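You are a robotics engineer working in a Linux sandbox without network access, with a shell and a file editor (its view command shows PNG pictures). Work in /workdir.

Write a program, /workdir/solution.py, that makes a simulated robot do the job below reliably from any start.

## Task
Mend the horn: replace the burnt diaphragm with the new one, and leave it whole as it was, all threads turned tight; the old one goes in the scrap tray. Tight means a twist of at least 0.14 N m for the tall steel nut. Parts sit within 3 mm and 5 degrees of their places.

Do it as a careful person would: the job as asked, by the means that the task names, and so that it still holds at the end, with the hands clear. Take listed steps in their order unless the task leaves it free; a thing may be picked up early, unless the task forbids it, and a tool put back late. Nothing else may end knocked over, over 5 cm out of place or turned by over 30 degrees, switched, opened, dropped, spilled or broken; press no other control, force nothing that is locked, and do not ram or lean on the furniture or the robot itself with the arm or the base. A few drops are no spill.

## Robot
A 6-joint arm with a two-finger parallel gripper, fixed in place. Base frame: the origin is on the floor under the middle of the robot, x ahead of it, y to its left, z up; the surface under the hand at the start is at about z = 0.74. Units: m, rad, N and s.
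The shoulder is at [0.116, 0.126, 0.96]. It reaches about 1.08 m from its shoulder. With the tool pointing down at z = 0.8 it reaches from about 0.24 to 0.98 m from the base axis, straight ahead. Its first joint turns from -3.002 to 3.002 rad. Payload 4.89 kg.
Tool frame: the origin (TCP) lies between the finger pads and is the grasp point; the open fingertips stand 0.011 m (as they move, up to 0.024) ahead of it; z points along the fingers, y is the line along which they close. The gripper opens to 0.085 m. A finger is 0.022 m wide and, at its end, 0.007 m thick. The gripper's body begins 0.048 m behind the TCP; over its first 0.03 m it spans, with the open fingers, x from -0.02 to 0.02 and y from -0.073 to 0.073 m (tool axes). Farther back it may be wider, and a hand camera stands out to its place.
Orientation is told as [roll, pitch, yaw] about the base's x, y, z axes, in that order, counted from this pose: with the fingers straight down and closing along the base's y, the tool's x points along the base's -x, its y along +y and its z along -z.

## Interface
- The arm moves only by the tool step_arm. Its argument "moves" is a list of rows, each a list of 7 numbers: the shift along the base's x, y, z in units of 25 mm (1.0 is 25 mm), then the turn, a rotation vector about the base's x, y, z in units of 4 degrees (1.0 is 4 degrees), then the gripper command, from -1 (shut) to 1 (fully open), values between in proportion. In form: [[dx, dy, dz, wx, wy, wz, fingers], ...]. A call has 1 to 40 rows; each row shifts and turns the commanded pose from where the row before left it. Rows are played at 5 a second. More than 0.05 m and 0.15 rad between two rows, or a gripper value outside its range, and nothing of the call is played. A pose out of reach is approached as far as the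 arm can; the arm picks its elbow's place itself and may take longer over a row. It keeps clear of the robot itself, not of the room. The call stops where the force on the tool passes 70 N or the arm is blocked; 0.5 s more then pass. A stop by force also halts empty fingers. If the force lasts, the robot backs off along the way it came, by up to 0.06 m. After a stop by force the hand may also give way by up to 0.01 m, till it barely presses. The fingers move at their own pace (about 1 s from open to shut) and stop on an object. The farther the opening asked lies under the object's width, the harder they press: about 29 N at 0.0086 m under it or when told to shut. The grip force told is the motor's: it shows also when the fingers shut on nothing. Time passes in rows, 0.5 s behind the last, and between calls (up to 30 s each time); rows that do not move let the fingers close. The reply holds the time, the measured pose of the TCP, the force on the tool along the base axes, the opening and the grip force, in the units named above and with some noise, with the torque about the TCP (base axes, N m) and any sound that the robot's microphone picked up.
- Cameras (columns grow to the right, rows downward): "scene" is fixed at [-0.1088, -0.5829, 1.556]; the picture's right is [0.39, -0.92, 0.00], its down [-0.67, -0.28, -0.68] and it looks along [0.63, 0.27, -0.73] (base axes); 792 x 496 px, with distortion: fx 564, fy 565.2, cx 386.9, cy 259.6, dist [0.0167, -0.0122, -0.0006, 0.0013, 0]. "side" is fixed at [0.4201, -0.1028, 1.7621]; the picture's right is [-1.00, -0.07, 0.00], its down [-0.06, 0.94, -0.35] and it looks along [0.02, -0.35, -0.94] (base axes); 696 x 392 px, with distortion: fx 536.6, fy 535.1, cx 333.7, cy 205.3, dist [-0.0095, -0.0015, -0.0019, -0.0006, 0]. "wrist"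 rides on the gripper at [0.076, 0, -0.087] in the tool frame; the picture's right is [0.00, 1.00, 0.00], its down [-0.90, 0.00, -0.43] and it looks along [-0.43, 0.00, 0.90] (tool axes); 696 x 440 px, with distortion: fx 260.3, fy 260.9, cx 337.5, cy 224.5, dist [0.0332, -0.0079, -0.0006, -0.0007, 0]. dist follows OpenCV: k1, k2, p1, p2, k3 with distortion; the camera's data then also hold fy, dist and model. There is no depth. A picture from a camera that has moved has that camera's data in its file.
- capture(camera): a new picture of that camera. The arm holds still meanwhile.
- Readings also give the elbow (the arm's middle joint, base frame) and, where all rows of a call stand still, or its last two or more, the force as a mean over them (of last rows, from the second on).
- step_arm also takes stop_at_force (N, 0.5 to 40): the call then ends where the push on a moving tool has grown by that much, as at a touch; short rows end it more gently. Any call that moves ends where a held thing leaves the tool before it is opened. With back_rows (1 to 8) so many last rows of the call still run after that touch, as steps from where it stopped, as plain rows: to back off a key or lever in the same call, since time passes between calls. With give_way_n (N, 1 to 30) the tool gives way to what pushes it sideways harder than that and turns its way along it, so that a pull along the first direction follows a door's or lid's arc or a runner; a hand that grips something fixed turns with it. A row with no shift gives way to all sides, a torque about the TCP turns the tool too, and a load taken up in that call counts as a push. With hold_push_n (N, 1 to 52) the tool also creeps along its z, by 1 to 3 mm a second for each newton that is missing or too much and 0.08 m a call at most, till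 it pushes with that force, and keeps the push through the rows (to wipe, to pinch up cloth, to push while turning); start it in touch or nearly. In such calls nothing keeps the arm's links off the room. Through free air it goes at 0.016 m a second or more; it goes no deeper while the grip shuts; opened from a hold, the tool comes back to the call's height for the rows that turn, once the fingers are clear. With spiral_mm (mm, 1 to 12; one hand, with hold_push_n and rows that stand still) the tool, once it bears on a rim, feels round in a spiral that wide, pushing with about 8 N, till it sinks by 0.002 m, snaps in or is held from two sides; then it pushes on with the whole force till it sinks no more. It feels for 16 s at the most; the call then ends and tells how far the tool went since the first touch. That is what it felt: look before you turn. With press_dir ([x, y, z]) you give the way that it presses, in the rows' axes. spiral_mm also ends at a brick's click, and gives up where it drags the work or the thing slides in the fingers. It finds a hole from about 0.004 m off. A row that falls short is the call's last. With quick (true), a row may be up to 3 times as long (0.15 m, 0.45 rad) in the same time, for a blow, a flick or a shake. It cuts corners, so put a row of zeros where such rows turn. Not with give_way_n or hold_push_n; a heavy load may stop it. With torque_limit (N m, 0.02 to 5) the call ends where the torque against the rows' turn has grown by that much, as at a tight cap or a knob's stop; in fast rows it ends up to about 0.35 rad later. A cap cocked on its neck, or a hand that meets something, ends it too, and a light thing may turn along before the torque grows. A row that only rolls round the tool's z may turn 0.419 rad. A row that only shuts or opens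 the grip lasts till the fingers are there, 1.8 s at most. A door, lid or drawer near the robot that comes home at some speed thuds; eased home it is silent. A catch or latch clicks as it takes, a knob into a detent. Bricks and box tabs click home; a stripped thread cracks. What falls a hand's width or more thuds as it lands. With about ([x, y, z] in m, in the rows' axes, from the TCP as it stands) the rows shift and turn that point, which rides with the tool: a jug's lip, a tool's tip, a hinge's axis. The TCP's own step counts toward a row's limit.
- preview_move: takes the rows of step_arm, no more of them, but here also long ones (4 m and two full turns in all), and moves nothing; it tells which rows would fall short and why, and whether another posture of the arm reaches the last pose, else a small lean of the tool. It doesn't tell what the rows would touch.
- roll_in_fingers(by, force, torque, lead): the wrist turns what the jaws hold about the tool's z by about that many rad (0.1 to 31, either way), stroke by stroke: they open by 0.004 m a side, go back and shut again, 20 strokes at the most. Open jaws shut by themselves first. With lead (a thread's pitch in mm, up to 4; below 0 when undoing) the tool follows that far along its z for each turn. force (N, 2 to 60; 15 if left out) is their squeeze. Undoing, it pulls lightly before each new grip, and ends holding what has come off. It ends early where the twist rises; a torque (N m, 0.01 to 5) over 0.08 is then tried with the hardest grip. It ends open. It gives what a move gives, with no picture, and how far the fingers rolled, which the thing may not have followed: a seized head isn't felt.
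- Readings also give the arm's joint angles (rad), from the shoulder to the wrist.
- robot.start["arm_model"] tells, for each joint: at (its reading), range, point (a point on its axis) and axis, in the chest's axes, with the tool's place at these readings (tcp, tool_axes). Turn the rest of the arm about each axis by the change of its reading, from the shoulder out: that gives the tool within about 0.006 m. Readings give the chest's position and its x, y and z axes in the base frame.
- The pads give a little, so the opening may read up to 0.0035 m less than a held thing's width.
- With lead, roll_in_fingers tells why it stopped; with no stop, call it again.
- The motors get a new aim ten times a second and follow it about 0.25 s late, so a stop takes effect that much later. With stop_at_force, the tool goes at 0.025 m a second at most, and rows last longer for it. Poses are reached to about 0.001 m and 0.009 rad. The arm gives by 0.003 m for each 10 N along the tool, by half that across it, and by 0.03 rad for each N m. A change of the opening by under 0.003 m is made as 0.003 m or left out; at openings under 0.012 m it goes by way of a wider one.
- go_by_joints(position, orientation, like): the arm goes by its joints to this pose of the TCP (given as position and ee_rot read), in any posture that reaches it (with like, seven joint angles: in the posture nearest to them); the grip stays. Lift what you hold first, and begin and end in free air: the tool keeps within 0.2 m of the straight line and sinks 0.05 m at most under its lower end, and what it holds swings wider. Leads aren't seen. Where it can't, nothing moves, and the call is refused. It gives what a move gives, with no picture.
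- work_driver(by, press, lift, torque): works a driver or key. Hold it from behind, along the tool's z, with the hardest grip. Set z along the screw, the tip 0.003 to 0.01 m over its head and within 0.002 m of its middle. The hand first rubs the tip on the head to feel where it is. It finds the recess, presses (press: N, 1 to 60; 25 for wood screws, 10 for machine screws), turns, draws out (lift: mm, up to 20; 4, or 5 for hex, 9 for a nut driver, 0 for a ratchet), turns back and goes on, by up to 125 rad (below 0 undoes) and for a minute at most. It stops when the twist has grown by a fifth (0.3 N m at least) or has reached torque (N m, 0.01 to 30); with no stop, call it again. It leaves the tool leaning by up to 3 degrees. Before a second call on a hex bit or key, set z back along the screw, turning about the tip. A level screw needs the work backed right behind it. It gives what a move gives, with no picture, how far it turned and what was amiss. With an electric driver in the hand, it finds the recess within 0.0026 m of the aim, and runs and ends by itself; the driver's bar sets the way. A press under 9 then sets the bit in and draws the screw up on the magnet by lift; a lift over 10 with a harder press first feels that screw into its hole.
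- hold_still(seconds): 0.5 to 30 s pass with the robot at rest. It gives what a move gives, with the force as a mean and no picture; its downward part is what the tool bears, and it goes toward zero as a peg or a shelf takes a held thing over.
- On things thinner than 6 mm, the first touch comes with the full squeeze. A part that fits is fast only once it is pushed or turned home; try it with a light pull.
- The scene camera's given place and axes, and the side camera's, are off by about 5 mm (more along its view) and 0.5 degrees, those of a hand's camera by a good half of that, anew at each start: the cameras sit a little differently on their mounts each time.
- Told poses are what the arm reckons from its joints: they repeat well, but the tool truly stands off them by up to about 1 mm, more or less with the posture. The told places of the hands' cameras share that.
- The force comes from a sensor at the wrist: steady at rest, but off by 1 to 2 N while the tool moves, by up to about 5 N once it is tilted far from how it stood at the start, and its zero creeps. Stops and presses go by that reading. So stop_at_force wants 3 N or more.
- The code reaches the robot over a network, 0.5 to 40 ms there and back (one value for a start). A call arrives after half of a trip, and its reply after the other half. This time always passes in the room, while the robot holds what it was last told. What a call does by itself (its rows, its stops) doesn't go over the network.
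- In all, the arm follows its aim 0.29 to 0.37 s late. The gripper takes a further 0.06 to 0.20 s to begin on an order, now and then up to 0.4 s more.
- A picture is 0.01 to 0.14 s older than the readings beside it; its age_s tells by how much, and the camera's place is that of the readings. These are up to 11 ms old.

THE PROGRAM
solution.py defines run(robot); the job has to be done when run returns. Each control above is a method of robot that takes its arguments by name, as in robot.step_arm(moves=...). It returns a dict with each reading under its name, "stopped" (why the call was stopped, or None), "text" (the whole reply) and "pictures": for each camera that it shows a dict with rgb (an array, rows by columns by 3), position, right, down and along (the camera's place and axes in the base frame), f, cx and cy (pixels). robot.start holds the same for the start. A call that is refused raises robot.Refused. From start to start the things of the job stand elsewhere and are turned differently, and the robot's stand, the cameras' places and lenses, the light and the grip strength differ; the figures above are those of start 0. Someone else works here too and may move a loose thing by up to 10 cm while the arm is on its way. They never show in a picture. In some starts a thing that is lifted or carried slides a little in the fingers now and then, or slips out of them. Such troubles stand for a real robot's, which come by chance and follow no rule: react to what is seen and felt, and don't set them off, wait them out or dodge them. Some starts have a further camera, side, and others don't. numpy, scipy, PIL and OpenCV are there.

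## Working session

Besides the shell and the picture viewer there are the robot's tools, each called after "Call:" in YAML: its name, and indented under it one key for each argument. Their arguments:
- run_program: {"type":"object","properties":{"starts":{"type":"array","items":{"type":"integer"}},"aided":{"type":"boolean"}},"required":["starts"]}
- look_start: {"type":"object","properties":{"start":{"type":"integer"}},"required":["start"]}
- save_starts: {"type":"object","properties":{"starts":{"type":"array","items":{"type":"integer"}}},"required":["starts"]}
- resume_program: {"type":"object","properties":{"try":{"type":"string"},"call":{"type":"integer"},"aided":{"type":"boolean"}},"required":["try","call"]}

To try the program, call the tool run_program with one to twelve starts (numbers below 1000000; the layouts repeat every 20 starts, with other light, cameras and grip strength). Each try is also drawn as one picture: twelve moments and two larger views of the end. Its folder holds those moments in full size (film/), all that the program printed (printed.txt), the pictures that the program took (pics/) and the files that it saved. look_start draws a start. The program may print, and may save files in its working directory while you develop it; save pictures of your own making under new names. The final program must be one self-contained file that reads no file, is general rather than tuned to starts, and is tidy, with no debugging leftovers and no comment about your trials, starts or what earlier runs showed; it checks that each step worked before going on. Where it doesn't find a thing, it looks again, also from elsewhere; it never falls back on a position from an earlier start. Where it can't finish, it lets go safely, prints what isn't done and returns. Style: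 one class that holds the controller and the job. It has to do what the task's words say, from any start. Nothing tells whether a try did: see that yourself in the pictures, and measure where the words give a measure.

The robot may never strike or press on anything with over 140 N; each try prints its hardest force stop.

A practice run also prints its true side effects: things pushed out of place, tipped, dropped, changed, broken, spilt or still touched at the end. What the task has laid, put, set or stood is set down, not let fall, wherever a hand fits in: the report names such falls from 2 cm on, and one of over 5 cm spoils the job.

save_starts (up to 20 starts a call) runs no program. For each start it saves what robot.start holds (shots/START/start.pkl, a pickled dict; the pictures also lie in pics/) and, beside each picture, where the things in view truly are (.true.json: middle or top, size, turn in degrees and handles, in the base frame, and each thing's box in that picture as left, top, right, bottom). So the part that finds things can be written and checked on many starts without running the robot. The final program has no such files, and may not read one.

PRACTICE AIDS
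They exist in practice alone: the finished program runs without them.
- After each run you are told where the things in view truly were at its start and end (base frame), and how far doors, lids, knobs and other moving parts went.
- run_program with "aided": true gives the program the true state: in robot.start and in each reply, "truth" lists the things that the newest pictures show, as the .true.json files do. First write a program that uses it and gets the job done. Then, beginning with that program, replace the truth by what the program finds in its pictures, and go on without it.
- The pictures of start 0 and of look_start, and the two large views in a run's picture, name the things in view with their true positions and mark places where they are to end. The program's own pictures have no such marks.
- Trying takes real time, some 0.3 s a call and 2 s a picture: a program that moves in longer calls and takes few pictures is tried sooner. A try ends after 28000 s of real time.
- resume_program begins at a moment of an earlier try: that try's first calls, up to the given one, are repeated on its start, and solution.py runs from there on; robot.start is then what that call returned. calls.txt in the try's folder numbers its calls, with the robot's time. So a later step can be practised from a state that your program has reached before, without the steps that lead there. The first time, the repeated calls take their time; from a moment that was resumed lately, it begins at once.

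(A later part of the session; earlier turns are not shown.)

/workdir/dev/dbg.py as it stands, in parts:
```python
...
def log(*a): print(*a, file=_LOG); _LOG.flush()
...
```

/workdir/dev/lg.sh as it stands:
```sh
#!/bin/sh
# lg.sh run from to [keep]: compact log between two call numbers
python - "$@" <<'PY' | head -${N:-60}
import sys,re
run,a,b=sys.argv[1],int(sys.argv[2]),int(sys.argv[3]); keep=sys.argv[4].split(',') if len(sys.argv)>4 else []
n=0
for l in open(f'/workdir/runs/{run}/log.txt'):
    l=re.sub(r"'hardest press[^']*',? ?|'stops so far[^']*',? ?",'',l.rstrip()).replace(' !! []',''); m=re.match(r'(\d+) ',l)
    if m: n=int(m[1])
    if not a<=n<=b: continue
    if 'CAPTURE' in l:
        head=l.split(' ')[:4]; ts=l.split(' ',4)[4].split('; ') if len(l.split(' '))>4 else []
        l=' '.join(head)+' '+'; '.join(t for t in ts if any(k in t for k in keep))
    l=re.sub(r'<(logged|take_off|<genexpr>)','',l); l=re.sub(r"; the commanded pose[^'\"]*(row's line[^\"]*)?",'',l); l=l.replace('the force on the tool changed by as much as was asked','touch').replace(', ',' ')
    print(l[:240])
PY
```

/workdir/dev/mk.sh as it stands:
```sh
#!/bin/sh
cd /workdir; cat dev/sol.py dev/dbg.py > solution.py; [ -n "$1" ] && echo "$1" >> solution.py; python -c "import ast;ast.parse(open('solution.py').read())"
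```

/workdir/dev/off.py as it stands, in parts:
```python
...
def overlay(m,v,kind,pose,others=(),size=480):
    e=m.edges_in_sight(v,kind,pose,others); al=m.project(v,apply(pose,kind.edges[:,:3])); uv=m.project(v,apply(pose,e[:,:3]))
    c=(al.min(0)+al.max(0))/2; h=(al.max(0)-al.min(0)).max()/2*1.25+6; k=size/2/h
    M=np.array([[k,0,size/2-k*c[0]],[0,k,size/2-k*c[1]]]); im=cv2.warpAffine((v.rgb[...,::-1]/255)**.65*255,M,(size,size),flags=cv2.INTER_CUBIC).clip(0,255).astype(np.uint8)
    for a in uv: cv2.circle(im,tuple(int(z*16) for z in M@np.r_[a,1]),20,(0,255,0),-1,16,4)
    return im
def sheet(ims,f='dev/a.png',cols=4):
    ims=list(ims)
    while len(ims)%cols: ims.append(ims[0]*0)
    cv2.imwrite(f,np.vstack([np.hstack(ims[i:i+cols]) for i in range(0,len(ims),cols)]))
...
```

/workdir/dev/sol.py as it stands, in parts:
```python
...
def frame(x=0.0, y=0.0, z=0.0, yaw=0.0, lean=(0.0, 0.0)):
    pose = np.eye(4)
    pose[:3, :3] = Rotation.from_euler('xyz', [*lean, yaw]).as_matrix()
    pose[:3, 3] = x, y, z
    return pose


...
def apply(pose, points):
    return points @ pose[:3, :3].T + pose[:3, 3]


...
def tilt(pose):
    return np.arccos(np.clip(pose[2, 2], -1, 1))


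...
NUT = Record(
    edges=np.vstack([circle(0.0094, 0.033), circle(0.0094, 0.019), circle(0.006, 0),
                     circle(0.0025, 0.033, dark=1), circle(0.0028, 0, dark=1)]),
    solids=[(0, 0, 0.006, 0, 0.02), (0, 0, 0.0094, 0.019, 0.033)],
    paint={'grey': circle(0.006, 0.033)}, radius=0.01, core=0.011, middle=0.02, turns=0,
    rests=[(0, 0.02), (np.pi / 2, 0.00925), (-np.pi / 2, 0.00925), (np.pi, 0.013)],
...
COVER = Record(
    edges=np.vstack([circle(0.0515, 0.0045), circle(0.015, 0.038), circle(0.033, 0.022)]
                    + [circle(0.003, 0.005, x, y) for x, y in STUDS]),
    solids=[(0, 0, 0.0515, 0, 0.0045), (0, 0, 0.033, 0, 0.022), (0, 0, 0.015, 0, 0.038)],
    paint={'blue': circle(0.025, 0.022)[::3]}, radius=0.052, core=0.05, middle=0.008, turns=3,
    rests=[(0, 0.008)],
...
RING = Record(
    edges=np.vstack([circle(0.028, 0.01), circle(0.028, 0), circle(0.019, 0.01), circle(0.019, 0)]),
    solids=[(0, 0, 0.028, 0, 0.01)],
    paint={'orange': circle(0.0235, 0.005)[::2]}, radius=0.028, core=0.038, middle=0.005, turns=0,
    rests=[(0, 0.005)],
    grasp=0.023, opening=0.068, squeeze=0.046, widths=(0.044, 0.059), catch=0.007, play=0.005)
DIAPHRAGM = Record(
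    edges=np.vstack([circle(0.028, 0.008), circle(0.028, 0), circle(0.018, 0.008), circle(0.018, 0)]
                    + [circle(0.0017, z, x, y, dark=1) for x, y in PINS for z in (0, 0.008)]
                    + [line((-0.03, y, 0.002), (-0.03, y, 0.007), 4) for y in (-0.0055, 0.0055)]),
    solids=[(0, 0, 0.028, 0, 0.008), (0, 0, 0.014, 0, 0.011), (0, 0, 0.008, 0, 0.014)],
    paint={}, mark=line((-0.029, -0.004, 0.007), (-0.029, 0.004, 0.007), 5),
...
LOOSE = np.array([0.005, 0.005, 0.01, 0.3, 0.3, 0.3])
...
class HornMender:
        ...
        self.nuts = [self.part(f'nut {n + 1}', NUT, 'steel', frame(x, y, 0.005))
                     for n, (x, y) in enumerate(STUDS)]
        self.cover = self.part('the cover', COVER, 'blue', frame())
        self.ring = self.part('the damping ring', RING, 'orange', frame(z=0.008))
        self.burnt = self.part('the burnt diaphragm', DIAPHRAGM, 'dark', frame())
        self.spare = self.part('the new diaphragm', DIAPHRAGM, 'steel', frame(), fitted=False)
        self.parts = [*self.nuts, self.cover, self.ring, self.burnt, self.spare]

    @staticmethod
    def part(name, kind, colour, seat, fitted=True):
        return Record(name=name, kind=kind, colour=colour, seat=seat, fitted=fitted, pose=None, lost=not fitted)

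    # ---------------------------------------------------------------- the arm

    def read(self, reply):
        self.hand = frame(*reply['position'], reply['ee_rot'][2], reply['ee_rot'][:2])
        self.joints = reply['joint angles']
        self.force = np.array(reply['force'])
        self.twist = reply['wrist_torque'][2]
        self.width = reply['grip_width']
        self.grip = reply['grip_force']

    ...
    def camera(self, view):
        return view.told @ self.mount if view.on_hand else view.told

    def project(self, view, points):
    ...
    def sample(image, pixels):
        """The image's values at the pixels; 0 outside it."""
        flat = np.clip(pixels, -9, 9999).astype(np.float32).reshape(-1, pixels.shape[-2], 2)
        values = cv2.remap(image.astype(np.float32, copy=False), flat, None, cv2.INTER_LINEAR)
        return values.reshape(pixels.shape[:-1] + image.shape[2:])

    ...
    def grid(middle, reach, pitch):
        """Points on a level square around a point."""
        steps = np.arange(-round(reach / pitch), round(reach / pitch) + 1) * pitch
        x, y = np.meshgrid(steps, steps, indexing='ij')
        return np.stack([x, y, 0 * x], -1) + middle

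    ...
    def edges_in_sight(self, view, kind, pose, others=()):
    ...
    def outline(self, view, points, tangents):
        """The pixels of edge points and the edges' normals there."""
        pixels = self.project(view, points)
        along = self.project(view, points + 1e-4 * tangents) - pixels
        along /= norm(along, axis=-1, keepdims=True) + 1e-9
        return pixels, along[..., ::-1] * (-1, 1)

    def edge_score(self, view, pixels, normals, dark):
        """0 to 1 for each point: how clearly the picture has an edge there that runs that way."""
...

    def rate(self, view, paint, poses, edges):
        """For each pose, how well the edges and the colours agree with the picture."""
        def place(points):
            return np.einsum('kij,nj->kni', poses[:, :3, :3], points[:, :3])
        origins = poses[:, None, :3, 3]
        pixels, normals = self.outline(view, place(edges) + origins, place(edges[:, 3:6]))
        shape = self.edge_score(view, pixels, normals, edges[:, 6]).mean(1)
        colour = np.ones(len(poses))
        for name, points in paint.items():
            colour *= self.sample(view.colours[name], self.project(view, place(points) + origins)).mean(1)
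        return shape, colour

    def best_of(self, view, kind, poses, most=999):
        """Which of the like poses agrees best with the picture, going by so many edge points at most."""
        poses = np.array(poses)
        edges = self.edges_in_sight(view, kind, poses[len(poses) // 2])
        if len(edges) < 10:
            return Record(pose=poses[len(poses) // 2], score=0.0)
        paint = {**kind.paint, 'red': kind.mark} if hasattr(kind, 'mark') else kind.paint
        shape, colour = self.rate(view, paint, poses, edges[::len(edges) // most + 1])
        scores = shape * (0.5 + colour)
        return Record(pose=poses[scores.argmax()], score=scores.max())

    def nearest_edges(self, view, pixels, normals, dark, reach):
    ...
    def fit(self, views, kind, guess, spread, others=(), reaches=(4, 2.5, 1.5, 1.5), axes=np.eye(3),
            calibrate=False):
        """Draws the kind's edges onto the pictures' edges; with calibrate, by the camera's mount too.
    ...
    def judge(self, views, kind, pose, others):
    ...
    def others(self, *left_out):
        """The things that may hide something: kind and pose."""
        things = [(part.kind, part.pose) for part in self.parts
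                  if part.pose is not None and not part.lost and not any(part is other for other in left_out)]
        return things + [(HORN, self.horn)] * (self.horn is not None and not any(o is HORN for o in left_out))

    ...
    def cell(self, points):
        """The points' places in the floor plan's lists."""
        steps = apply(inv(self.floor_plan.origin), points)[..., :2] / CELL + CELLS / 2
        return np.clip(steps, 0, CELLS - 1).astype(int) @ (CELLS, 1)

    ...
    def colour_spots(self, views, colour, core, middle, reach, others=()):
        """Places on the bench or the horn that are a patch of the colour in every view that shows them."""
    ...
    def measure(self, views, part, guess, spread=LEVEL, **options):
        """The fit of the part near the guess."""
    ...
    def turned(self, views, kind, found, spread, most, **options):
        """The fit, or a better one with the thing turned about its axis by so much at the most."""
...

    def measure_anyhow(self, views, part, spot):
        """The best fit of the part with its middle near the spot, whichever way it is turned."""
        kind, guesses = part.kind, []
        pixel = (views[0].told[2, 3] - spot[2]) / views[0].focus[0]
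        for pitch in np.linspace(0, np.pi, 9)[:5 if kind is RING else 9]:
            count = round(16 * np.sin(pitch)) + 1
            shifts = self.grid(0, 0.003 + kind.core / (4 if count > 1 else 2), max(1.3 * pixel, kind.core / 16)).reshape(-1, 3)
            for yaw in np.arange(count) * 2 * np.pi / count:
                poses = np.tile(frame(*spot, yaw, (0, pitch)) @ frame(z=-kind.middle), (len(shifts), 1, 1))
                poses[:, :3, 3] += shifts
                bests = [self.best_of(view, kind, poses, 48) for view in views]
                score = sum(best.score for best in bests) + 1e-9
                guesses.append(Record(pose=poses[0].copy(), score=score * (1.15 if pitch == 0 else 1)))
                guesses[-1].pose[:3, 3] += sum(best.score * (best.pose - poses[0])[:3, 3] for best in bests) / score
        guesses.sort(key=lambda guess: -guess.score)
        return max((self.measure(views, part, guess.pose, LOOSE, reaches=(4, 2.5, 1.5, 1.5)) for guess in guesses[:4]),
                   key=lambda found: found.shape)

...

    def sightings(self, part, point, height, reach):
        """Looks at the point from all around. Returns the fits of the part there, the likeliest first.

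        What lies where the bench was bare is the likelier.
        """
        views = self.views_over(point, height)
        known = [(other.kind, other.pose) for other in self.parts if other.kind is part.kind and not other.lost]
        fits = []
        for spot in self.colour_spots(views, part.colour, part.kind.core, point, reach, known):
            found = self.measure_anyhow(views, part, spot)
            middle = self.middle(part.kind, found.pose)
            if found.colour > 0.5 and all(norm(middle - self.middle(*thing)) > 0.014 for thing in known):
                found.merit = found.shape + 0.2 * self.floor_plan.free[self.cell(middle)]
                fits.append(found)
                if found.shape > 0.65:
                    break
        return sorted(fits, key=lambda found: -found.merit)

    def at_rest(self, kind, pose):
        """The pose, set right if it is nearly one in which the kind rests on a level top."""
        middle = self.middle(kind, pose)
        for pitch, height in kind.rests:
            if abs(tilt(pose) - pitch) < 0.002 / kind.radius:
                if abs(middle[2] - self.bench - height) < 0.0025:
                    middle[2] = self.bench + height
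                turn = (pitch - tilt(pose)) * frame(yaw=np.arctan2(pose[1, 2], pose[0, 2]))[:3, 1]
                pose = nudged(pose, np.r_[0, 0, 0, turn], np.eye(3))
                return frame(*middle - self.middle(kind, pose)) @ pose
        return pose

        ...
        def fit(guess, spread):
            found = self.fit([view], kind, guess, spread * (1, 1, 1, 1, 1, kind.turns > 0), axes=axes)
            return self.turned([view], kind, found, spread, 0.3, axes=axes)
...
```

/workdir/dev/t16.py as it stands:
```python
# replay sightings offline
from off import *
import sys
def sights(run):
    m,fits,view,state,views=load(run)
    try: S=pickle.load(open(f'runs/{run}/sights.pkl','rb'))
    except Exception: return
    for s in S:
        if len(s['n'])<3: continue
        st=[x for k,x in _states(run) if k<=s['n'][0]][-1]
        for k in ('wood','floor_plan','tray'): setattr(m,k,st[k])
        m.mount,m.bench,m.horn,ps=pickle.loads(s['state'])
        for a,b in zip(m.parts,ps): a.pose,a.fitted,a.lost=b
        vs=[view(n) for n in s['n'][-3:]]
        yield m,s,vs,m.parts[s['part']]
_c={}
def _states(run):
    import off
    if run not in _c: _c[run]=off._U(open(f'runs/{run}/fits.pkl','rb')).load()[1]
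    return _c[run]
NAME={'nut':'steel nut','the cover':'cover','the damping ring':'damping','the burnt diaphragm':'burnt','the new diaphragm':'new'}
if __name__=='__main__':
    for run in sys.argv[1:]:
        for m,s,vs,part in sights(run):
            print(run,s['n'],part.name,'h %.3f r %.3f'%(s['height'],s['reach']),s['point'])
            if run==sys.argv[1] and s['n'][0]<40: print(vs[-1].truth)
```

```bash
cd /workdir && python - <<'E'
import glob,re
for r in sorted(glob.glob('runs/01[78]*')+glob.glob('runs/021*')):
    on=False; out=[]
    for l in open(r+'/log.txt'):
        if l.startswith('====='): on='damping' in l; out.append('|') if on else 0; continue
        m=re.match(r'(\d+) [\d.]+ (\S+) (\d+) p .* w ([\d.]+) ([\d.]+)',l)
        if on and m and 0.04<float(m[4])<0.058: out.append('%.1f/%s%s'%(float(m[4])*1000,m[5],'!' if 'left the tool' in l else ''))
    print(r[5:],' '.join(out)[:250])
E
N=30 sh dev/lg.sh 018_start11 250 263 damping
```

```text
017_start0 | 56.1/25.2 47.3/2.7 47.3/3.3 47.3/2.9 47.3/3.0 47.3/2.5 46.0/0.0! 47.3/2.8 47.3/2.4 47.3/2.8 47.3/3.2 47.3/3.0 47.3/2.9 47.3/3.0 47.3/3.2 47.3/2.8
017_start2 | 56.0/24.5 44.5/3.0! 44.8/4.6 44.8/4.4 44.8/4.5 44.8/4.6 44.8/4.2 44.8/4.4 44.8/4.3 | 44.8/5.4 44.8/4.0 44.8/4.4 44.8/4.6 44.8/4.5 44.8/4.3 44.8/4.2 44.8/4.6 44.8/4.1 44.8/4.3 44.8/4.4 44.8/4.3
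017_start3 | 56.1/35.7 46.8/3.5 46.8/3.1 46.8/3.1 46.8/3.3 46.8/3.3 46.8/3.0 46.8/3.3 46.8/3.7 | 47.1/3.4 47.1/3.1 47.1/2.9 47.1/2.9 47.1/2.9 47.1/3.5 47.1/3.5 47.1/3.4 47.1/3.2 47.1/2.8 47.1/3.0 47.1/2.7
017_start4 | 56.0/20.1 47.9/3.3 47.9/3.2 47.9/3.2 47.9/3.1 47.9/2.9 47.9/3.4 47.9/3.1 47.9/3.3
017_start5 | 56.0/21.9 47.6/3.1 47.6/3.4 47.6/3.0 47.6/3.4 47.6/3.0 47.6/3.3 47.6/3.5 47.6/3.0 | 47.6/3.0 47.6/3.0 47.6/3.5 47.6/3.1 47.6/2.9 47.6/3.3 47.6/3.3 47.6/3.1 47.6/3.0 47.6/2.8 47.6/3.1 47.6/3.7
017_start9 | 56.1/32.4 47.3/2.9 46.8/3.0 46.8/3.5 46.8/2.9 46.8/2.7 46.8/3.2 46.8/3.4 47.3/2.8 | 47.3/2.8 47.3/3.4 47.3/3.2 47.3/3.1 47.3/2.4 47.3/3.1 47.3/3.6 47.3/3.3 47.3/3.3
018_start10 | 56.0/19.3 48.1/2.9 48.1/3.2 48.1/3.7 48.1/4.0 48.1/3.5 48.1/3.9 48.1/3.5 48.1/3.3 | 48.1/4.4 48.1/3.8 48.1/3.1 48.1/3.2 48.1/3.0 48.1/3.3 48.1/3.5 48.1/3.9 48.1/3.6
018_start11 | 56.1/20.6 47.5/2.7! 47.5/2.8 47.5/3.0 47.5/2.9 47.5/3.0 46.0/0.0! 47.5/2.9 47.3/2.8 47.3/2.6 47.3/2.7 47.3/2.5 47.3/2.5 47.3/2.5 47.3/2.2 47.3/2.6 | 47.5/2.9 47.3/2.8 47.3/2.1 47.3/2.5 47.3/3.1 47.3/2.1 47.3/2.4 47.3/2.2 47.3/2.9 47.3/2.0 47.3/2.2 
018_start12 | 56.0/37.4 47.3/4.6 47.3/4.4 47.3/4.2 47.3/3.9 47.3/4.7 47.3/4.4 47.3/4.2 47.3/4.3 | 47.3/4.7 47.3/4.1 47.3/4.5 47.3/4.1 47.3/4.3 47.3/4.1 47.3/4.5 47.3/3.8 47.3/4.9 47.3/4.5 47.3/3.9 47.3/4.2
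018_start13 | 56.0/38.6 46.8/3.6 46.8/2.8 46.8/3.5 46.8/3.1 46.8/3.5 46.8/3.4 46.8/3.1 46.8/3.5 | 47.2/4.2! 47.2/2.8 47.2/3.1 47.2/2.5 47.2/3.4 47.2/3.1 47.2/3.6 47.2/3.4 47.2/2.7 47.2/3.3 47.2/3.0 47.2/3.2
018_start14 | 56.0/21.4 47.6/7.4 47.6/3.3 47.6/4.3 47.6/3.3 47.6/3.1 47.6/3.7 47.6/3.5 47.6/3.1 | 48.0/3.1 47.6/4.0 47.6/3.5 47.6/3.4 47.6/3.3 47.6/3.6 47.6/3.7 47.6/3.5 47.6/3.1 47.6/3.1 47.6/3.4 47.6/3.5
018_start15 | 55.9/27.2 47.6/3.7 47.6/3.8 47.6/3.6 47.6/3.5 47.6/3.8 47.6/3.9 47.6/3.7 47.6/3.5 | 47.6/4.3 47.6/3.7 47.6/3.7 47.6/3.4 47.6/3.6 47.6/3.8 47.6/3.7 47.6/3.5 47.6/4.1
018_start16 | 55.9/40.3 46.8/3.8! 46.8/3.8 46.8/3.6 46.8/4.0 46.8/3.9 46.8/4.0 46.8/3.9 47.3/4.3 | 47.3/3.8 47.3/3.9 47.3/3.9 47.3/3.4 47.3/3.8 47.3/3.1 47.3/3.5 47.3/3.4 47.3/3.9 47.3/4.0 47.3/3.6 47.3/3.3
018_start17 | 56.2/27.0 47.6/4.2 47.6/3.5 47.6/4.2 47.6/3.9 47.6/3.8 47.6/3.7 47.6/3.7 47.6/3.2 | 47.6/3.4 47.6/4.1 47.6/3.6 47.6/4.0 47.6/3.6 47.6/3.6 47.6/3.8 47.6/3.8 47.6/3.4
018_start4 | 56.0/19.9 47.9/3.5! 47.9/3.4 47.9/3.2 47.9/3.2 47.9/2.8 47.9/3.4 47.9/3.2 47.9/3.0 | 47.9/3.2 47.6/3.2 47.6/3.3 47.6/3.2 47.6/2.9 47.6/3.7 47.6/3.0 47.6/3.0 47.6/3.7 47.6/3.1 47.6/3.7 47.6/3.9
018_start6 | 56.0/36.8 47.3/4.3 47.3/4.8 47.3/4.8 47.3/4.4 47.3/4.6 47.3/4.2 47.3/4.1 47.3/4.1 | 47.6/4.7 47.3/4.7 47.3/4.4 47.3/5.1 47.3/4.1 47.3/4.2 47.3/3.9 47.3/3.9 47.3/4.2 47.3/4.3 47.3/4.4 47.3/3.4 47.3/4.3 47.3/4.2 47.3/3.7 47.3/4.7 47.3/3.9 47.6/4.3 47
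018_start7 | 55.9/40.5 46.8/2.9 46.8/3.9 46.8/3.1 46.8/3.6 46.8/4.0 46.8/3.8 46.8/3.4 46.8/3.0 | 47.3/4.3 47.3/3.3 47.3/3.2 47.3/3.2 47.3/3.5 47.3/3.5 47.3/3.1 47.3/3.6 47.3/3.0 47.3/3.5 47.3/3.0 47.3/3.0
018_start8 | 56.0/39.2 46.8/3.3 46.8/3.8 46.8/3.4 46.8/3.6 46.8/3.3 45.6/0.1! 46.8/3.3 46.8/2.9 46.8/2.4 46.8/2.5 46.8/2.9 46.8/3.3 46.8/2.9 46.8/3.4 46.8/2.9 | 46.8/3.1 46.8/2.8 46.8/2.8 46.8/2.7 46.8/2.9 46.8/2.6 46.8/3.0 46.8/3.1 46.8/2.4
021_start13 | 56.0/38.4 46.8/2.8! 46.8/3.3 46.8/3.1 46.8/2.6 46.8/3.8 46.8/3.6 46.8/3.3 46.8/3.9 | 47.2/3.0 47.2/3.0 47.2/2.8 47.2/2.9 47.2/3.3 47.2/2.9 47.2/3.2 47.2/2.8 47.2/3.0 47.2/3.3 47.2/3.1
021_start4 | 56.0/18.8 47.9/3.3 47.9/3.2 47.9/3.1 47.9/3.3 47.9/3.0 47.9/3.3 47.9/3.3 47.9/3.0 | 47.9/2.7 47.6/2.9 47.6/2.9 47.6/3.1 47.6/3.3 47.6/3.2 47.6/3.5 47.6/3.1 47.6/3.2 47.6/3.3 47.6/3.1 47.9/3.4
021_start8 | 56.0/39.9 46.8/3.6 46.8/3.3 46.8/3.8 46.8/3.3 46.8/3.4 46.8/3.2 46.8/3.1 46.8/3.3 | 47.2/2.9 47.2/2.9 47.2/3.5 47.2/3.5 47.2/2.8 47.2/3.5 47.2/3.2 47.2/3.4 47.2/3.4
250 443.3 CAPTURE approach<pick 
   FIT damping measure<approach<pick GOOD shape 0.84 col 1.00 seen 0.78 d [0.7  0.21 0.  ] [0. 0. 0.] tilt 0.0 ERR [-0.12  0.06 -0.1 ] yaw 0.0 tilt 0
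251 444.5 move<approach<pick 3 p [0.5347 0.4106 0.8962] r [-0.002 -0.002 0.005] q 0.494 F [0.3 0.1 0.5] Tz 0.02 w 0.068 0.0
252 446.3 lower<approach<pick 6 p [0.5347 0.4105 0.8758] r [-0.002 -0.002 0.005] q 0.494 F [0.3 0.0 0.6] Tz 0.0 w 0.068 0.1
253 447.6 fingers<close_on<pick 1 p [0.5347 0.4106 0.8761] r [0.0 -0.002 0.005] q 0.494 F [0.3 0.2 1.2] Tz 0.01 w 0.0561 20.6
254 449.1 take_up<pick 7 p [0.5347 0.4106 0.8809] r [-0.002 -0.002 0.005] q 0.494 F [0.1 0.4 0.3] Tz 0.02 w 0.0475 2.7 !! ['stopped in row 7: the held thing left the tool']
255 450.7 move<rise<take_up<pick 5 p [0.5346 0.4105 0.8948] r [-0.002 -0.002 0.005] q 0.494 F [0.7 0.4 0.2] Tz 0.0 w 0.0475 2.8
256 450.7 CAPTURE inspect<inspect<take_up<pick 
   FIT damping inspect<inspect<take_up GOOD shape 0.75 col 1.00 seen 0.79 d [0.5  0.06 0.  ] [ 0.  0. -0.] tilt 0.1 ERR [ 0.29 -0.48  0.6 ] yaw 0.0 tilt 1
   INHAND damping true [  0.36   0.54 -18.8 ] yaw -0 tilt 1 before [  0.15   0.   -18.2 ] after [  0.65   0.06 -18.2 ] yaw -0.2 tilt 0.1
257 452.4 move<rise<travel<park 5 p [0.5345 0.4103 0.9551] r [-0.002 -0.002 0.005] q 0.494 F [0.2 0.4 0.6] Tz 0.01 w 0.0475 3.0
258 454.6 move<travel<park 8 p [0.3966 0.5386 0.9551] r [0.003 0.0 0.799] q 0.0 F [0.6 0.1 0.5] Tz 0.0 w 0.0475 2.9
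259 454.6 CAPTURE park 
260 456.0 move<travel<set_down<park 4 p [0.3691 0.5091 0.9547] r [0.003 0.0 0.799] q -0.002 F [0.2 0.7 0.5] Tz 0.02 w 0.0475 3.0
261 459.3 lower<travel<set_down<park 18 p [0.3689 0.509 0.8841] r [0.003 0.0 0.799] q -0.002 F [0.2 0.6 0.9] Tz 0.03 w 0.046 0.0 !! ['heard: thud' 'stopped in row 8: the held thing left the tool']
TROUBLE RuntimeError('the damping ring has left the fingers')
262 460.7 fingers<search<approach<pick 1 p [0.3689 0.5089 0.884] r [0.003 0.0 0.799] q -0.002 F [0.2 0.3 1.1] Tz 0.02 w 0.0851 0.1
263 463.1 move<rise<travel<two_views 9 p [0.3685 0.5088 1.0401] r [0.003 0.0 0.799] q -0.002 F [0.3 0.3 0.7] Tz -0.04 w 0.0851 0.1
```

```bash
cd /workdir && cp dev/sol.py dev/sol_v4.py && python - <<'E'
s=open('dev/sol.py').read()
def rep(a,b,n=1):
    global s
    assert s.count(a)==n,(a,s.count(a))
    s=s.replace(a,b)
rep('''    def best_of(self, view, kind, poses, most=999):
        """Which of the like poses agrees best with the picture, going by so many edge points at most."""
        poses = np.array(poses)
        edges = self.edges_in_sight(view, kind, poses[len(poses) // 2])
        if len(edges) < 10:
            return Record(pose=poses[len(poses) // 2], score=0.0)
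        paint = {**kind.paint, 'red': kind.mark} if hasattr(kind, 'mark') else kind.paint
        shape, colour = self.rate(view, paint, poses, edges[::len(edges) // most + 1])
        scores = shape * (0.5 + colour)
        return Record(pose=poses[scores.argmax()], score=scores.max())
''','''    def best_of(self, view, kind, poses, most=999):
        scores = self.rate(view, kind, np.array(poses), most)
        return Record(pose=poses[scores.argmax()], score=scores.max())
''')
rep('''    def rate(self, view, paint, poses, edges):
        """For each pose, how well the edges and the colours agree with the picture."""
        def place(points):
            return np.einsum('kij,nj->kni', poses[:, :3, :3], points[:, :3])
        origins = poses[:, None, :3, 3]
        pixels, normals = self.outline(view, place(edges) + origins, place(edges[:, 3:6]))
        shape = self.edge_score(view, pixels, normals, edges[:, 6]).mean(1)
        colour = np.ones(len(poses))
        for name, points in paint.items():
            colour *= self.sample(view.colours[name], self.project(view, place(points) + origins)).mean(1)
        return shape, colour
''','''    def rate(self, view, kind, poses, most):
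        """How well each of the like poses agrees with the picture, going by so many edge points at most."""
        def place(points):
            return np.einsum('kij,nj->kni', poses[:, :3, :3], points[:, :3])
        edges = self.edges_in_sight(view, kind, poses[len(poses) // 2])
        if len(edges) < 10:
            return 1e-9 * (np.arange(len(poses)) == len(poses) // 2)
        edges, origins = edges[::len(edges) // most + 1], poses[:, None, :3, 3]
        pixels, normals = self.outline(view, place(edges) + origins, place(edges[:, 3:6]))
        colour = np.ones(len(poses))
        for name, points in ({**kind.paint, 'red': kind.mark} if hasattr(kind, 'mark') else kind.paint).items():
            colour *= self.sample(view.colours[name], self.project(view, place(points) + origins)).mean(1)
        return self.edge_score(view, pixels, normals, edges[:, 6]).mean(1) * (0.5 + colour)
''')
a=s.index('    def measure_anyhow'); b=s.index('    @staticmethod\n    def middle')
s=s[:a]+'''    def best_place(self, views, kind, pose, reach):
        """The shift of the pose, by about the reach at most, that agrees best with all the views.

        To a camera, a rise looks like a level shift away from it; so one level is enough to rate them all.
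        """
        eyes = [self.camera(view)[:3, 3] - self.middle(kind, pose) for view in views]
        step = max(1.3 * eyes[0][2] / views[0].focus[0], kind.core / 16)
        shifts = self.grid(0, reach, step)
        poses = np.tile(pose, (shifts.size // 3, 1, 1))
        poses[:, :3, 3] += shifts.reshape(-1, 3)
        shifts = shifts + np.linspace(-2, 2, 21)[:, None, None, None] * (0, 0, reach)
        scores = 0
        for view, eye in zip(views, eyes):
            level = (shifts[..., :2] - shifts[..., 2:] * eye[:2] / eye[2] - shifts[0, 0, 0, :2]) / step
            scores += self.sample(self.rate(view, kind, poses, 48).reshape(shifts.shape[1:3]), level[..., ::-1])
        return Record(pose=frame(*shifts.reshape(-1, 3)[scores.argmax()]) @ pose, score=scores.max())

    def measure_anyhow(self, views, part, spot, reach):
        """Fits of the part with its middle near the spot, whichever way it is turned."""
        kind, guesses = part.kind, []
        for pitch in np.linspace(0, np.pi, 9)[:5 if kind is RING else 9]:
            count = round(16 * np.sin(pitch)) + 1
            for yaw in np.arange(count) * 2 * np.pi / count:
                guesses.append(self.best_place(views, kind, frame(*spot, yaw, (0, pitch)) @ frame(z=-kind.middle), reach))
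        guesses[1:] = sorted(guesses[1:], key=lambda guess: -guess.score)
        return [self.measure(views, part, guess.pose, LOOSE) for guess in guesses[:5]]

    def merit(self, part, found):
        """How likely a fit is true. Little in sight counts for little, and so does a place where the part cannot lie."""
        middle = self.middle(part.kind, found.pose)
        lowest = apply(found.pose, part.kind.edges[:, :3])[:, 2].min() - self.bench
        on_horn = abs(apply(inv(self.horn), middle)[:2]).max() < 0.09
        highest = 0.15 if on_horn else 0.005 if self.floor_plan.free[self.cell(middle)] else 0.03
        return (0.3 + (found.shape - 0.3) * min(found.seen / 0.5, 1) - 0.5 * (found.colour < 0.5)
                - 10 * max(-lowest, lowest - highest, 0))

'''+s[b:]
a=s.index('    def sightings'); b=s.index('    def at_rest')
s=s[:a]+'''    def sightings(self, part, views, point):
        """The fits of the part in views from high over the point, the likeliest first.

        What lies where the bench was bare is the likelier.
        """
        known = [(other.kind, other.pose) for other in self.parts if other.kind is part.kind and not other.lost]
        fits = []
        for spot in self.colour_spots(views, part.colour, part.kind.core, point, 0.3, known):
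            found = max(self.measure_anyhow(views, part, spot, 0.003 + part.kind.core / 2), key=partial(self.merit, part))
            middle, merit = self.middle(part.kind, found.pose), self.merit(part, found)
            if all(norm(middle - self.middle(*thing)) > 0.014 for thing in known):
                fits.append((merit + 0.2 * self.floor_plan.free[self.cell(middle)], found.pose))
                if merit > 0.65:
                    break
        return [pose for merit, pose in sorted(fits, key=lambda fit: -fit[0]) if merit > 0.42]

    def close_sighting(self, part, views, pose):
        """The best fit of the part about that pose in views from close by."""
        fits = self.measure_anyhow(views, part, self.middle(part.kind, pose), 0.006)
        fits.append(self.measure(views, part, pose, LOOSE, reaches=(8, 5, 2.5, 1.5, 1.5)))
        return max(fits, key=partial(self.merit, part))

'''+s[b:]
open('dev/sol.py','w').write(s)
E
cat > dev/t17.py <<'E'
from t16 import *
import time
def truths(vs,part):
    key={'nut':'steel nut','the cover':'cover','the damping ring':'damping','the burnt diaphragm':'burnt','the new diaphragm':'new dia'}[part.name if 'nut' not in part.name else 'nut']
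    T={}
    for v in vs:
        for t in v.truth or []:
            if key in t['name'] and 'centre' in t: T[tuple(t['centre'])]=t
    return list(T.values())
UP={id(NUT):.0165,id(COVER):.019,id(RING):.005,id(DIAPHRAGM):.006}
def err(m,part,pose,T):
    c=apply(pose,np.array([0,0,UP[id(part.kind)]]))
    if not T: return 'no truth'
    t=min(T,key=lambda t:norm(c-t['centre'])); return '%s tilt %.0f/%s'%(((c-t['centre'])*1000).round(),np.degrees(tilt(pose)),t['tilt'])
if __name__=='__main__':
  for arg in sys.argv[1:]:
    run,*rng=arg.split(':'); lo,hi=map(int,rng) if rng else (0,9999); last=None
    for m,s,vs,part in sights(run):
        if not lo<=s['n'][0]<=hi: continue
        T=truths(vs,part); t0=time.time()
        if s['reach']>0.1:
            P=m.sightings(part,vs,s['point']); last=P
            print(run,s['n'][0],part.name,'HIGH %.0fs'%(time.time()-t0),' | '.join('%s m%.2f'%(err(m,part,p,T),m.merit(part,m.measure(vs,part,p,LOOSE,reaches=(1.5,)))) for p in P[:3]))
        elif last:
            p=min(last,key=lambda p:norm(m.middle(part.kind,p)-s['point']))
            if norm(m.middle(part.kind,p)-s['point'])>0.03: continue
            f=m.close_sighting(part,vs,p)
            print('      ',s['n'][0],'close %.0fs'%(time.time()-t0),err(m,part,f.pose,T),'shape %.2f seen %.2f merit %.2f'%(f.shape,f.seen,m.merit(part,f)))
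E
(python dev/t17.py 022_start1:0:600 > /tmp/a.txt 2>&1 &  python dev/t17.py 022_start3:0:500 022_start12:0:400 > /tmp/b.txt 2>&1; wait); cat /tmp/a.txt /tmp/b.txt | cut -c1-220
```

```text
022_start1 33 the new diaphragm HIGH 9s [1. 1. 1.] tilt 0/0 m0.76
       44 close 2s [1. 0. 1.] tilt 0/0 shape 0.81 seen 0.62 merit 0.81
022_start1 107 nut 1 HIGH 2s [ 1. -0.  1.] tilt 1/0 m0.88
       118 close 2s [0. 0. 1.] tilt 1/0 shape 0.75 seen 0.76 merit 0.75
022_start1 145 nut 1 HIGH 7s [ -65. -124. -110.] tilt 155/0 m0.49 | [ 256. -189. -113.] tilt 87/0 m0.46 | [ -67. -127. -115.] tilt 155/0 m0.44
       156 close 2s [ -64. -124. -111.] tilt 164/0 shape 0.31 seen 0.95 merit 0.27
       168 close 2s [ -73. -126. -113.] tilt 152/0 shape 0.33 seen 1.02 merit 0.27
       180 close 2s [ 255. -186. -113.] tilt 80/0 shape 0.35 seen 1.21 merit 0.35
022_start1 191 nut 1 HIGH 8s [ 248. -294. -112.] tilt 102/0 m0.38 | [ 256. -179. -103.] tilt 85/0 m0.45 | [ 260. -187. -112.] tilt 100/0 m0.45
       202 close 2s [ 250. -293. -114.] tilt 89/0 shape 0.32 seen 1.15 merit 0.32
022_start1 213 nut 1 HIGH 8s [ -63. -114.  -92.] tilt 131/0 m0.52 | [-68.   9.  26.] tilt 100/0 m0.30 | [-44. -17.  -5.] tilt 130/0 m0.48
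       237 close 3s [-39. -23. -10.] tilt 128/0 shape 0.30 seen 1.17 merit 0.30
022_start1 254 nut 1 HIGH 2s [ 1. -0.  1.] tilt 0/0 m0.86
       265 close 2s [1. 0. 1.] tilt 1/0 shape 0.76 seen 0.76 merit 0.76
022_start1 276 nut 1 HIGH 7s [7. 4. 2.] tilt 23/0 m0.57 | [ 259. -188. -107.] tilt 111/0 m0.45 | [ 258. -181. -104.] tilt 84/0 m0.43
       287 close 2s [ 258. -192. -106.] tilt 66/0 shape 0.37 seen 1.07 merit 0.37
       299 close 2s [1. 0. 1.] tilt 1/0 shape 0.74 seen 0.78 merit 0.74
022_start1 328 nut 1 HIGH 1s [ 0. -2.  1.] tilt 3/0 m0.88
       339 close 2s [ 1. -0.  1.] tilt 0/0 shape 0.67 seen 0.76 merit 0.67
022_start1 508 the cover HIGH 3s [ 1. -1. -1.] tilt 1/0 m0.60
       519 close 1s [ 1. -0.  0.] tilt 0/0 shape 0.75 seen 0.94 merit 0.75
022_start1 530 the cover HIGH 3s [ 1. -0. -0.] tilt 0/0 m0.69
       541 close 1s [ 1. -0.  0.] tilt 0/0 shape 0.75 seen 0.94 merit 0.75
022_start1 552 the cover HIGH 8s [-1. -0.  2.] tilt 0/0 m0.64 | [-13.   6.   6.] tilt 8/0 m0.58
022_start1 574 the cover HIGH 3s [ 1. -1. -0.] tilt 0/0 m0.69
       585 close 1s [ 1. -0. -0.] tilt 0/0 shape 0.75 seen 0.95 merit 0.75
022_start1 597 the cover HIGH 3s [ 1. -1.  0.] tilt 1/0 m0.61
022_start3 33 the new diaphragm HIGH 7s [-0.  1.  1.] tilt 1/0 m0.77 | [209. 100.  -3.] tilt 68/0 m0.49
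       44 close 2s [-0.  1.  1.] tilt 0/0 shape 0.79 seen 0.62 merit 0.79
022_start3 109 nut 1 HIGH 3s [-0.  0.  1.] tilt 0/0 m0.84 | [  88. -103. -104.] tilt 96/0 m0.47
       120 close 2s [-0.  0.  1.] tilt 1/0 shape 0.75 seen 0.74 merit 0.75
022_start3 146 nut 1 HIGH 3s [-0.  0.  1.] tilt 1/0 m0.84 | [  88. -103. -105.] tilt 96/0 m0.46
       157 close 2s [0. 0. 1.] tilt 1/0 shape 0.75 seen 0.74 merit 0.75
022_start3 185 nut 1 HIGH 2s [-2.  0.  2.] tilt 5/0 m0.86
       196 close 2s [-0.  1.  1.] tilt 0/0 shape 0.68 seen 0.73 merit 0.68
022_start3 222 nut 1 HIGH 2s [-1.  1.  1.] tilt 6/0 m0.85
       233 close 2s [-0.  0.  1.] tilt 0/0 shape 0.68 seen 0.73 merit 0.68
022_start3 425 the damping ring HIGH 2s 
022_start3 435 the damping ring HIGH 2s [-1.  1.  0.] tilt 1/0 m0.66
       446 close 1s [0. 1. 0.] tilt 1/0 shape 0.85 seen 0.62 merit 0.85
022_start3 457 the damping ring HIGH 3s [ 0.  1. -1.] tilt 0/0 m0.59
       468 close 1s [-0.  1. -1.] tilt 3/0 shape 0.85 seen 0.63 merit 0.85
022_start3 479 the damping ring HIGH 2s [-0.  1.  0.] tilt 1/0 m0.87
       490 close 1s [-0.  1.  1.] tilt 0/0 shape 0.85 seen 0.62 merit 0.85
022_start12 33 the new diaphragm HIGH 6s [ 1. -0.  1.] tilt 1/0 m0.76
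       44 close 2s [ 1. -0.  1.] tilt 0/0 shape 0.80 seen 0.62 merit 0.80
022_start12 110 nut 1 HIGH 8s [ 5. -2. -2.] tilt 93/90 m0.38 | [ 9. -2.  3.] tilt 90/90 m0.33 | [-39.  35.  14.] tilt 140/90 m0.49
       121 close 2s [2. 0. 3.] tilt 90/90 shape 0.45 seen 1.13 merit 0.45
022_start12 206 nut 1 HIGH 6s [ 4. -0.  4.] tilt 86/90 m0.43 | [ 6. -1. -1.] tilt 82/90 m0.37 | [  91. -136.    6.] tilt 97/90 m0.47
       217 close 2s [ 2. -1. -0.] tilt 88/90 shape 0.49 seen 1.05 merit 0.48
       230 close 2s [ 2. -1.  0.] tilt 87/90 shape 0.50 seen 1.06 merit 0.49
       242 close 2s [  90. -135.    6.] tilt 97/90 shape 0.30 seen 1.26 merit 0.30
022_start12 253 nut 1 HIGH 8s [-6. -4.  8.] tilt 70/90 m0.39 | [ 2. -1. -2.] tilt 117/90 m0.34 | [-281. -275.   12.] tilt 54/90 m0.28
       264 close 2s [ 2. -0. -1.] tilt 82/90 shape 0.51 seen 1.09 merit 0.49
       277 close 2s [-1. -2.  9.] tilt 117/90 shape 0.36 seen 1.12 merit 0.36
```

```bash
cd /workdir && cat > dev/t18.py <<'E'
from t17 import *
ims=[]
for m,s,vs,part in sights('022_start12'):
    if s['n'][0] in (110,206): P=m.sightings(part,vs,s['point'])
    if s['n'][0] in (121,217):
        f=m.close_sighting(part,vs,P[0])
        for v in vs: ims.append(overlay(m,v,NUT,f.pose,m.others(part),size=400))
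        print([m.judge([v],NUT,f.pose,m.others(part)).shape for v in vs])
    if s['n'][0]>220: break
sheet(ims,cols=3)
E
python dev/t18.py
```

```text
[np.float64(0.3418942638674202), np.float64(0.7160370691659961), np.float64(0.3094964000646844)]
[np.float64(0.4657903557412084), np.float64(0.6048875505603212), np.float64(0.41571713338602756)]
```

View /workdir/dev/a.png

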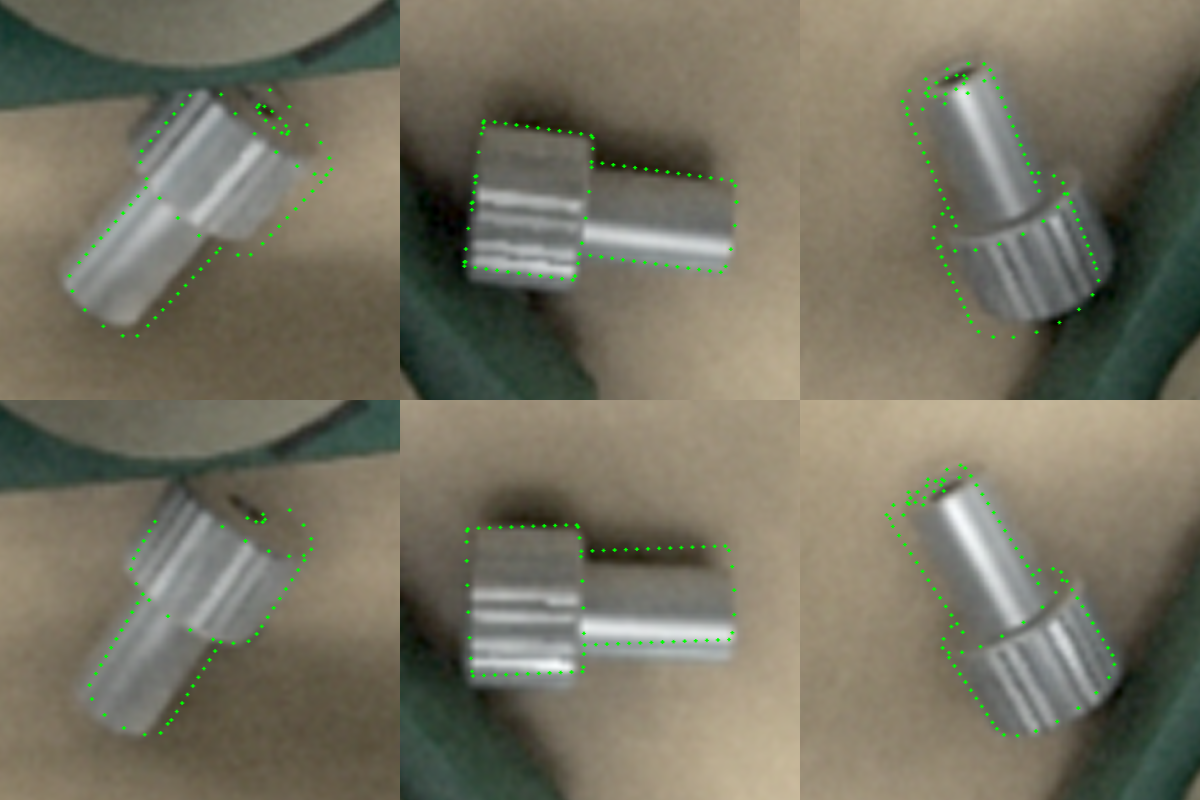

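```bash
cd /workdir && cat > dev/t18.py <<'E'
from t17 import *
def flat(v,keep,gain):
    L=np.log(v.rgb+6); lum=L.mean(-1,keepdims=True); ch=cv2.GaussianBlur(L-lum,(0,0),0.7)
    logs=gain*ch+keep*(lum-lum.mean())
    d=dict(vars(v)); d.pop('slopes',None); d.update(rgb=(120*np.exp(logs)).astype(np.float32),logs=cv2.GaussianBlur(logs,(0,0),0.8))
    return Record(**d)
if __name__=='__main__':
  ims=[]
  for run,ns in (('022_start12',(110,206,253)),('021_start13',None),('022_start1',(107,254,328))):
   P=None
   for m,s,vs,part in sights(run):
    if part.kind is not NUT: continue
    if s['reach']>0.1:
        P=m.sightings(part,vs,s['point']) if ns is None or s['n'][0] in ns else None
    elif P and norm(m.middle(NUT,P[0])-s['point'])<0.02:
        T=truths(vs,part)
        for name,V in (('rgb',vs),('.3/2.5',[flat(v,.3,2.5) for v in vs]),('.15/3',[flat(v,.15,3) for v in vs]),('.5/3',[flat(v,.5,3) for v in vs])):
            f=m.close_sighting(part,V,P[0]); print(run,s['n'][0],name,err(m,part,f.pose,T),'shape %.2f'%f.shape)
            if name=='.3/2.5' and len(ims)<6:
                for v in V: ims.append(overlay(m,v,NUT,f.pose,m.others(part),size=400))
        P=None
  sheet(ims,cols=3)
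E
python dev/t18.py
```

```text
022_start12 121 rgb [2. 0. 3.] tilt 90/90 shape 0.45
022_start12 121 .3/2.5 [ 1. -0.  1.] tilt 91/90 shape 0.55
022_start12 121 .15/3 [ 1. -0.  1.] tilt 92/90 shape 0.54
022_start12 121 .5/3 [ 1. -0.  1.] tilt 91/90 shape 0.59
022_start12 217 rgb [ 2. -1. -0.] tilt 88/90 shape 0.49
022_start12 217 .3/2.5 [ 1. -1.  1.] tilt 90/90 shape 0.57
022_start12 217 .15/3 [ 1. -1.  2.] tilt 91/90 shape 0.57
022_start12 217 .5/3 [ 1. -1.  1.] tilt 90/90 shape 0.60
022_start12 264 rgb [-1. -2.  8.] tilt 119/90 shape 0.34
022_start12 264 .3/2.5 [-1. -3. 10.] tilt 115/90 shape 0.36
022_start12 264 .15/3 [-1. -1.  8.] tilt 108/90 shape 0.39
022_start12 264 .5/3 [-1. -4.  9.] tilt 114/90 shape 0.39Traceback (most recent call last):
  File "/workdir/dev/t18.py", line 14, in <module>
    P=m.sightings(part,vs,s['point']) if ns is None or s['n'][0] in ns else None
      ~~~~~~~~~~~^^^^^^^^^^^^^^^^^^^^
  File "/workdir/dev/sol.py", line 849, in sightings
    for spot in self.colour_spots(views, part.colour, part.kind.core, point, 0.3, known):
                ~~~~~~~~~~~~~~~~~^^^^^^^^^^^^^^^^^^^^^^^^^^^^^^^^^^^^^^^^^^^^^^^^^^^^^^^
  File "/workdir/dev/sol.py", line 769, in colour_spots
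    keep = ((values > 0.02).sum(-1) > 1) & ~self.floor_plan.large[self.cell(grid)]
                                            ^^^^^^^^^^^^^^^^^^^^^
AttributeError: 'types.SimpleNamespace' object has no attribute 'large'
```

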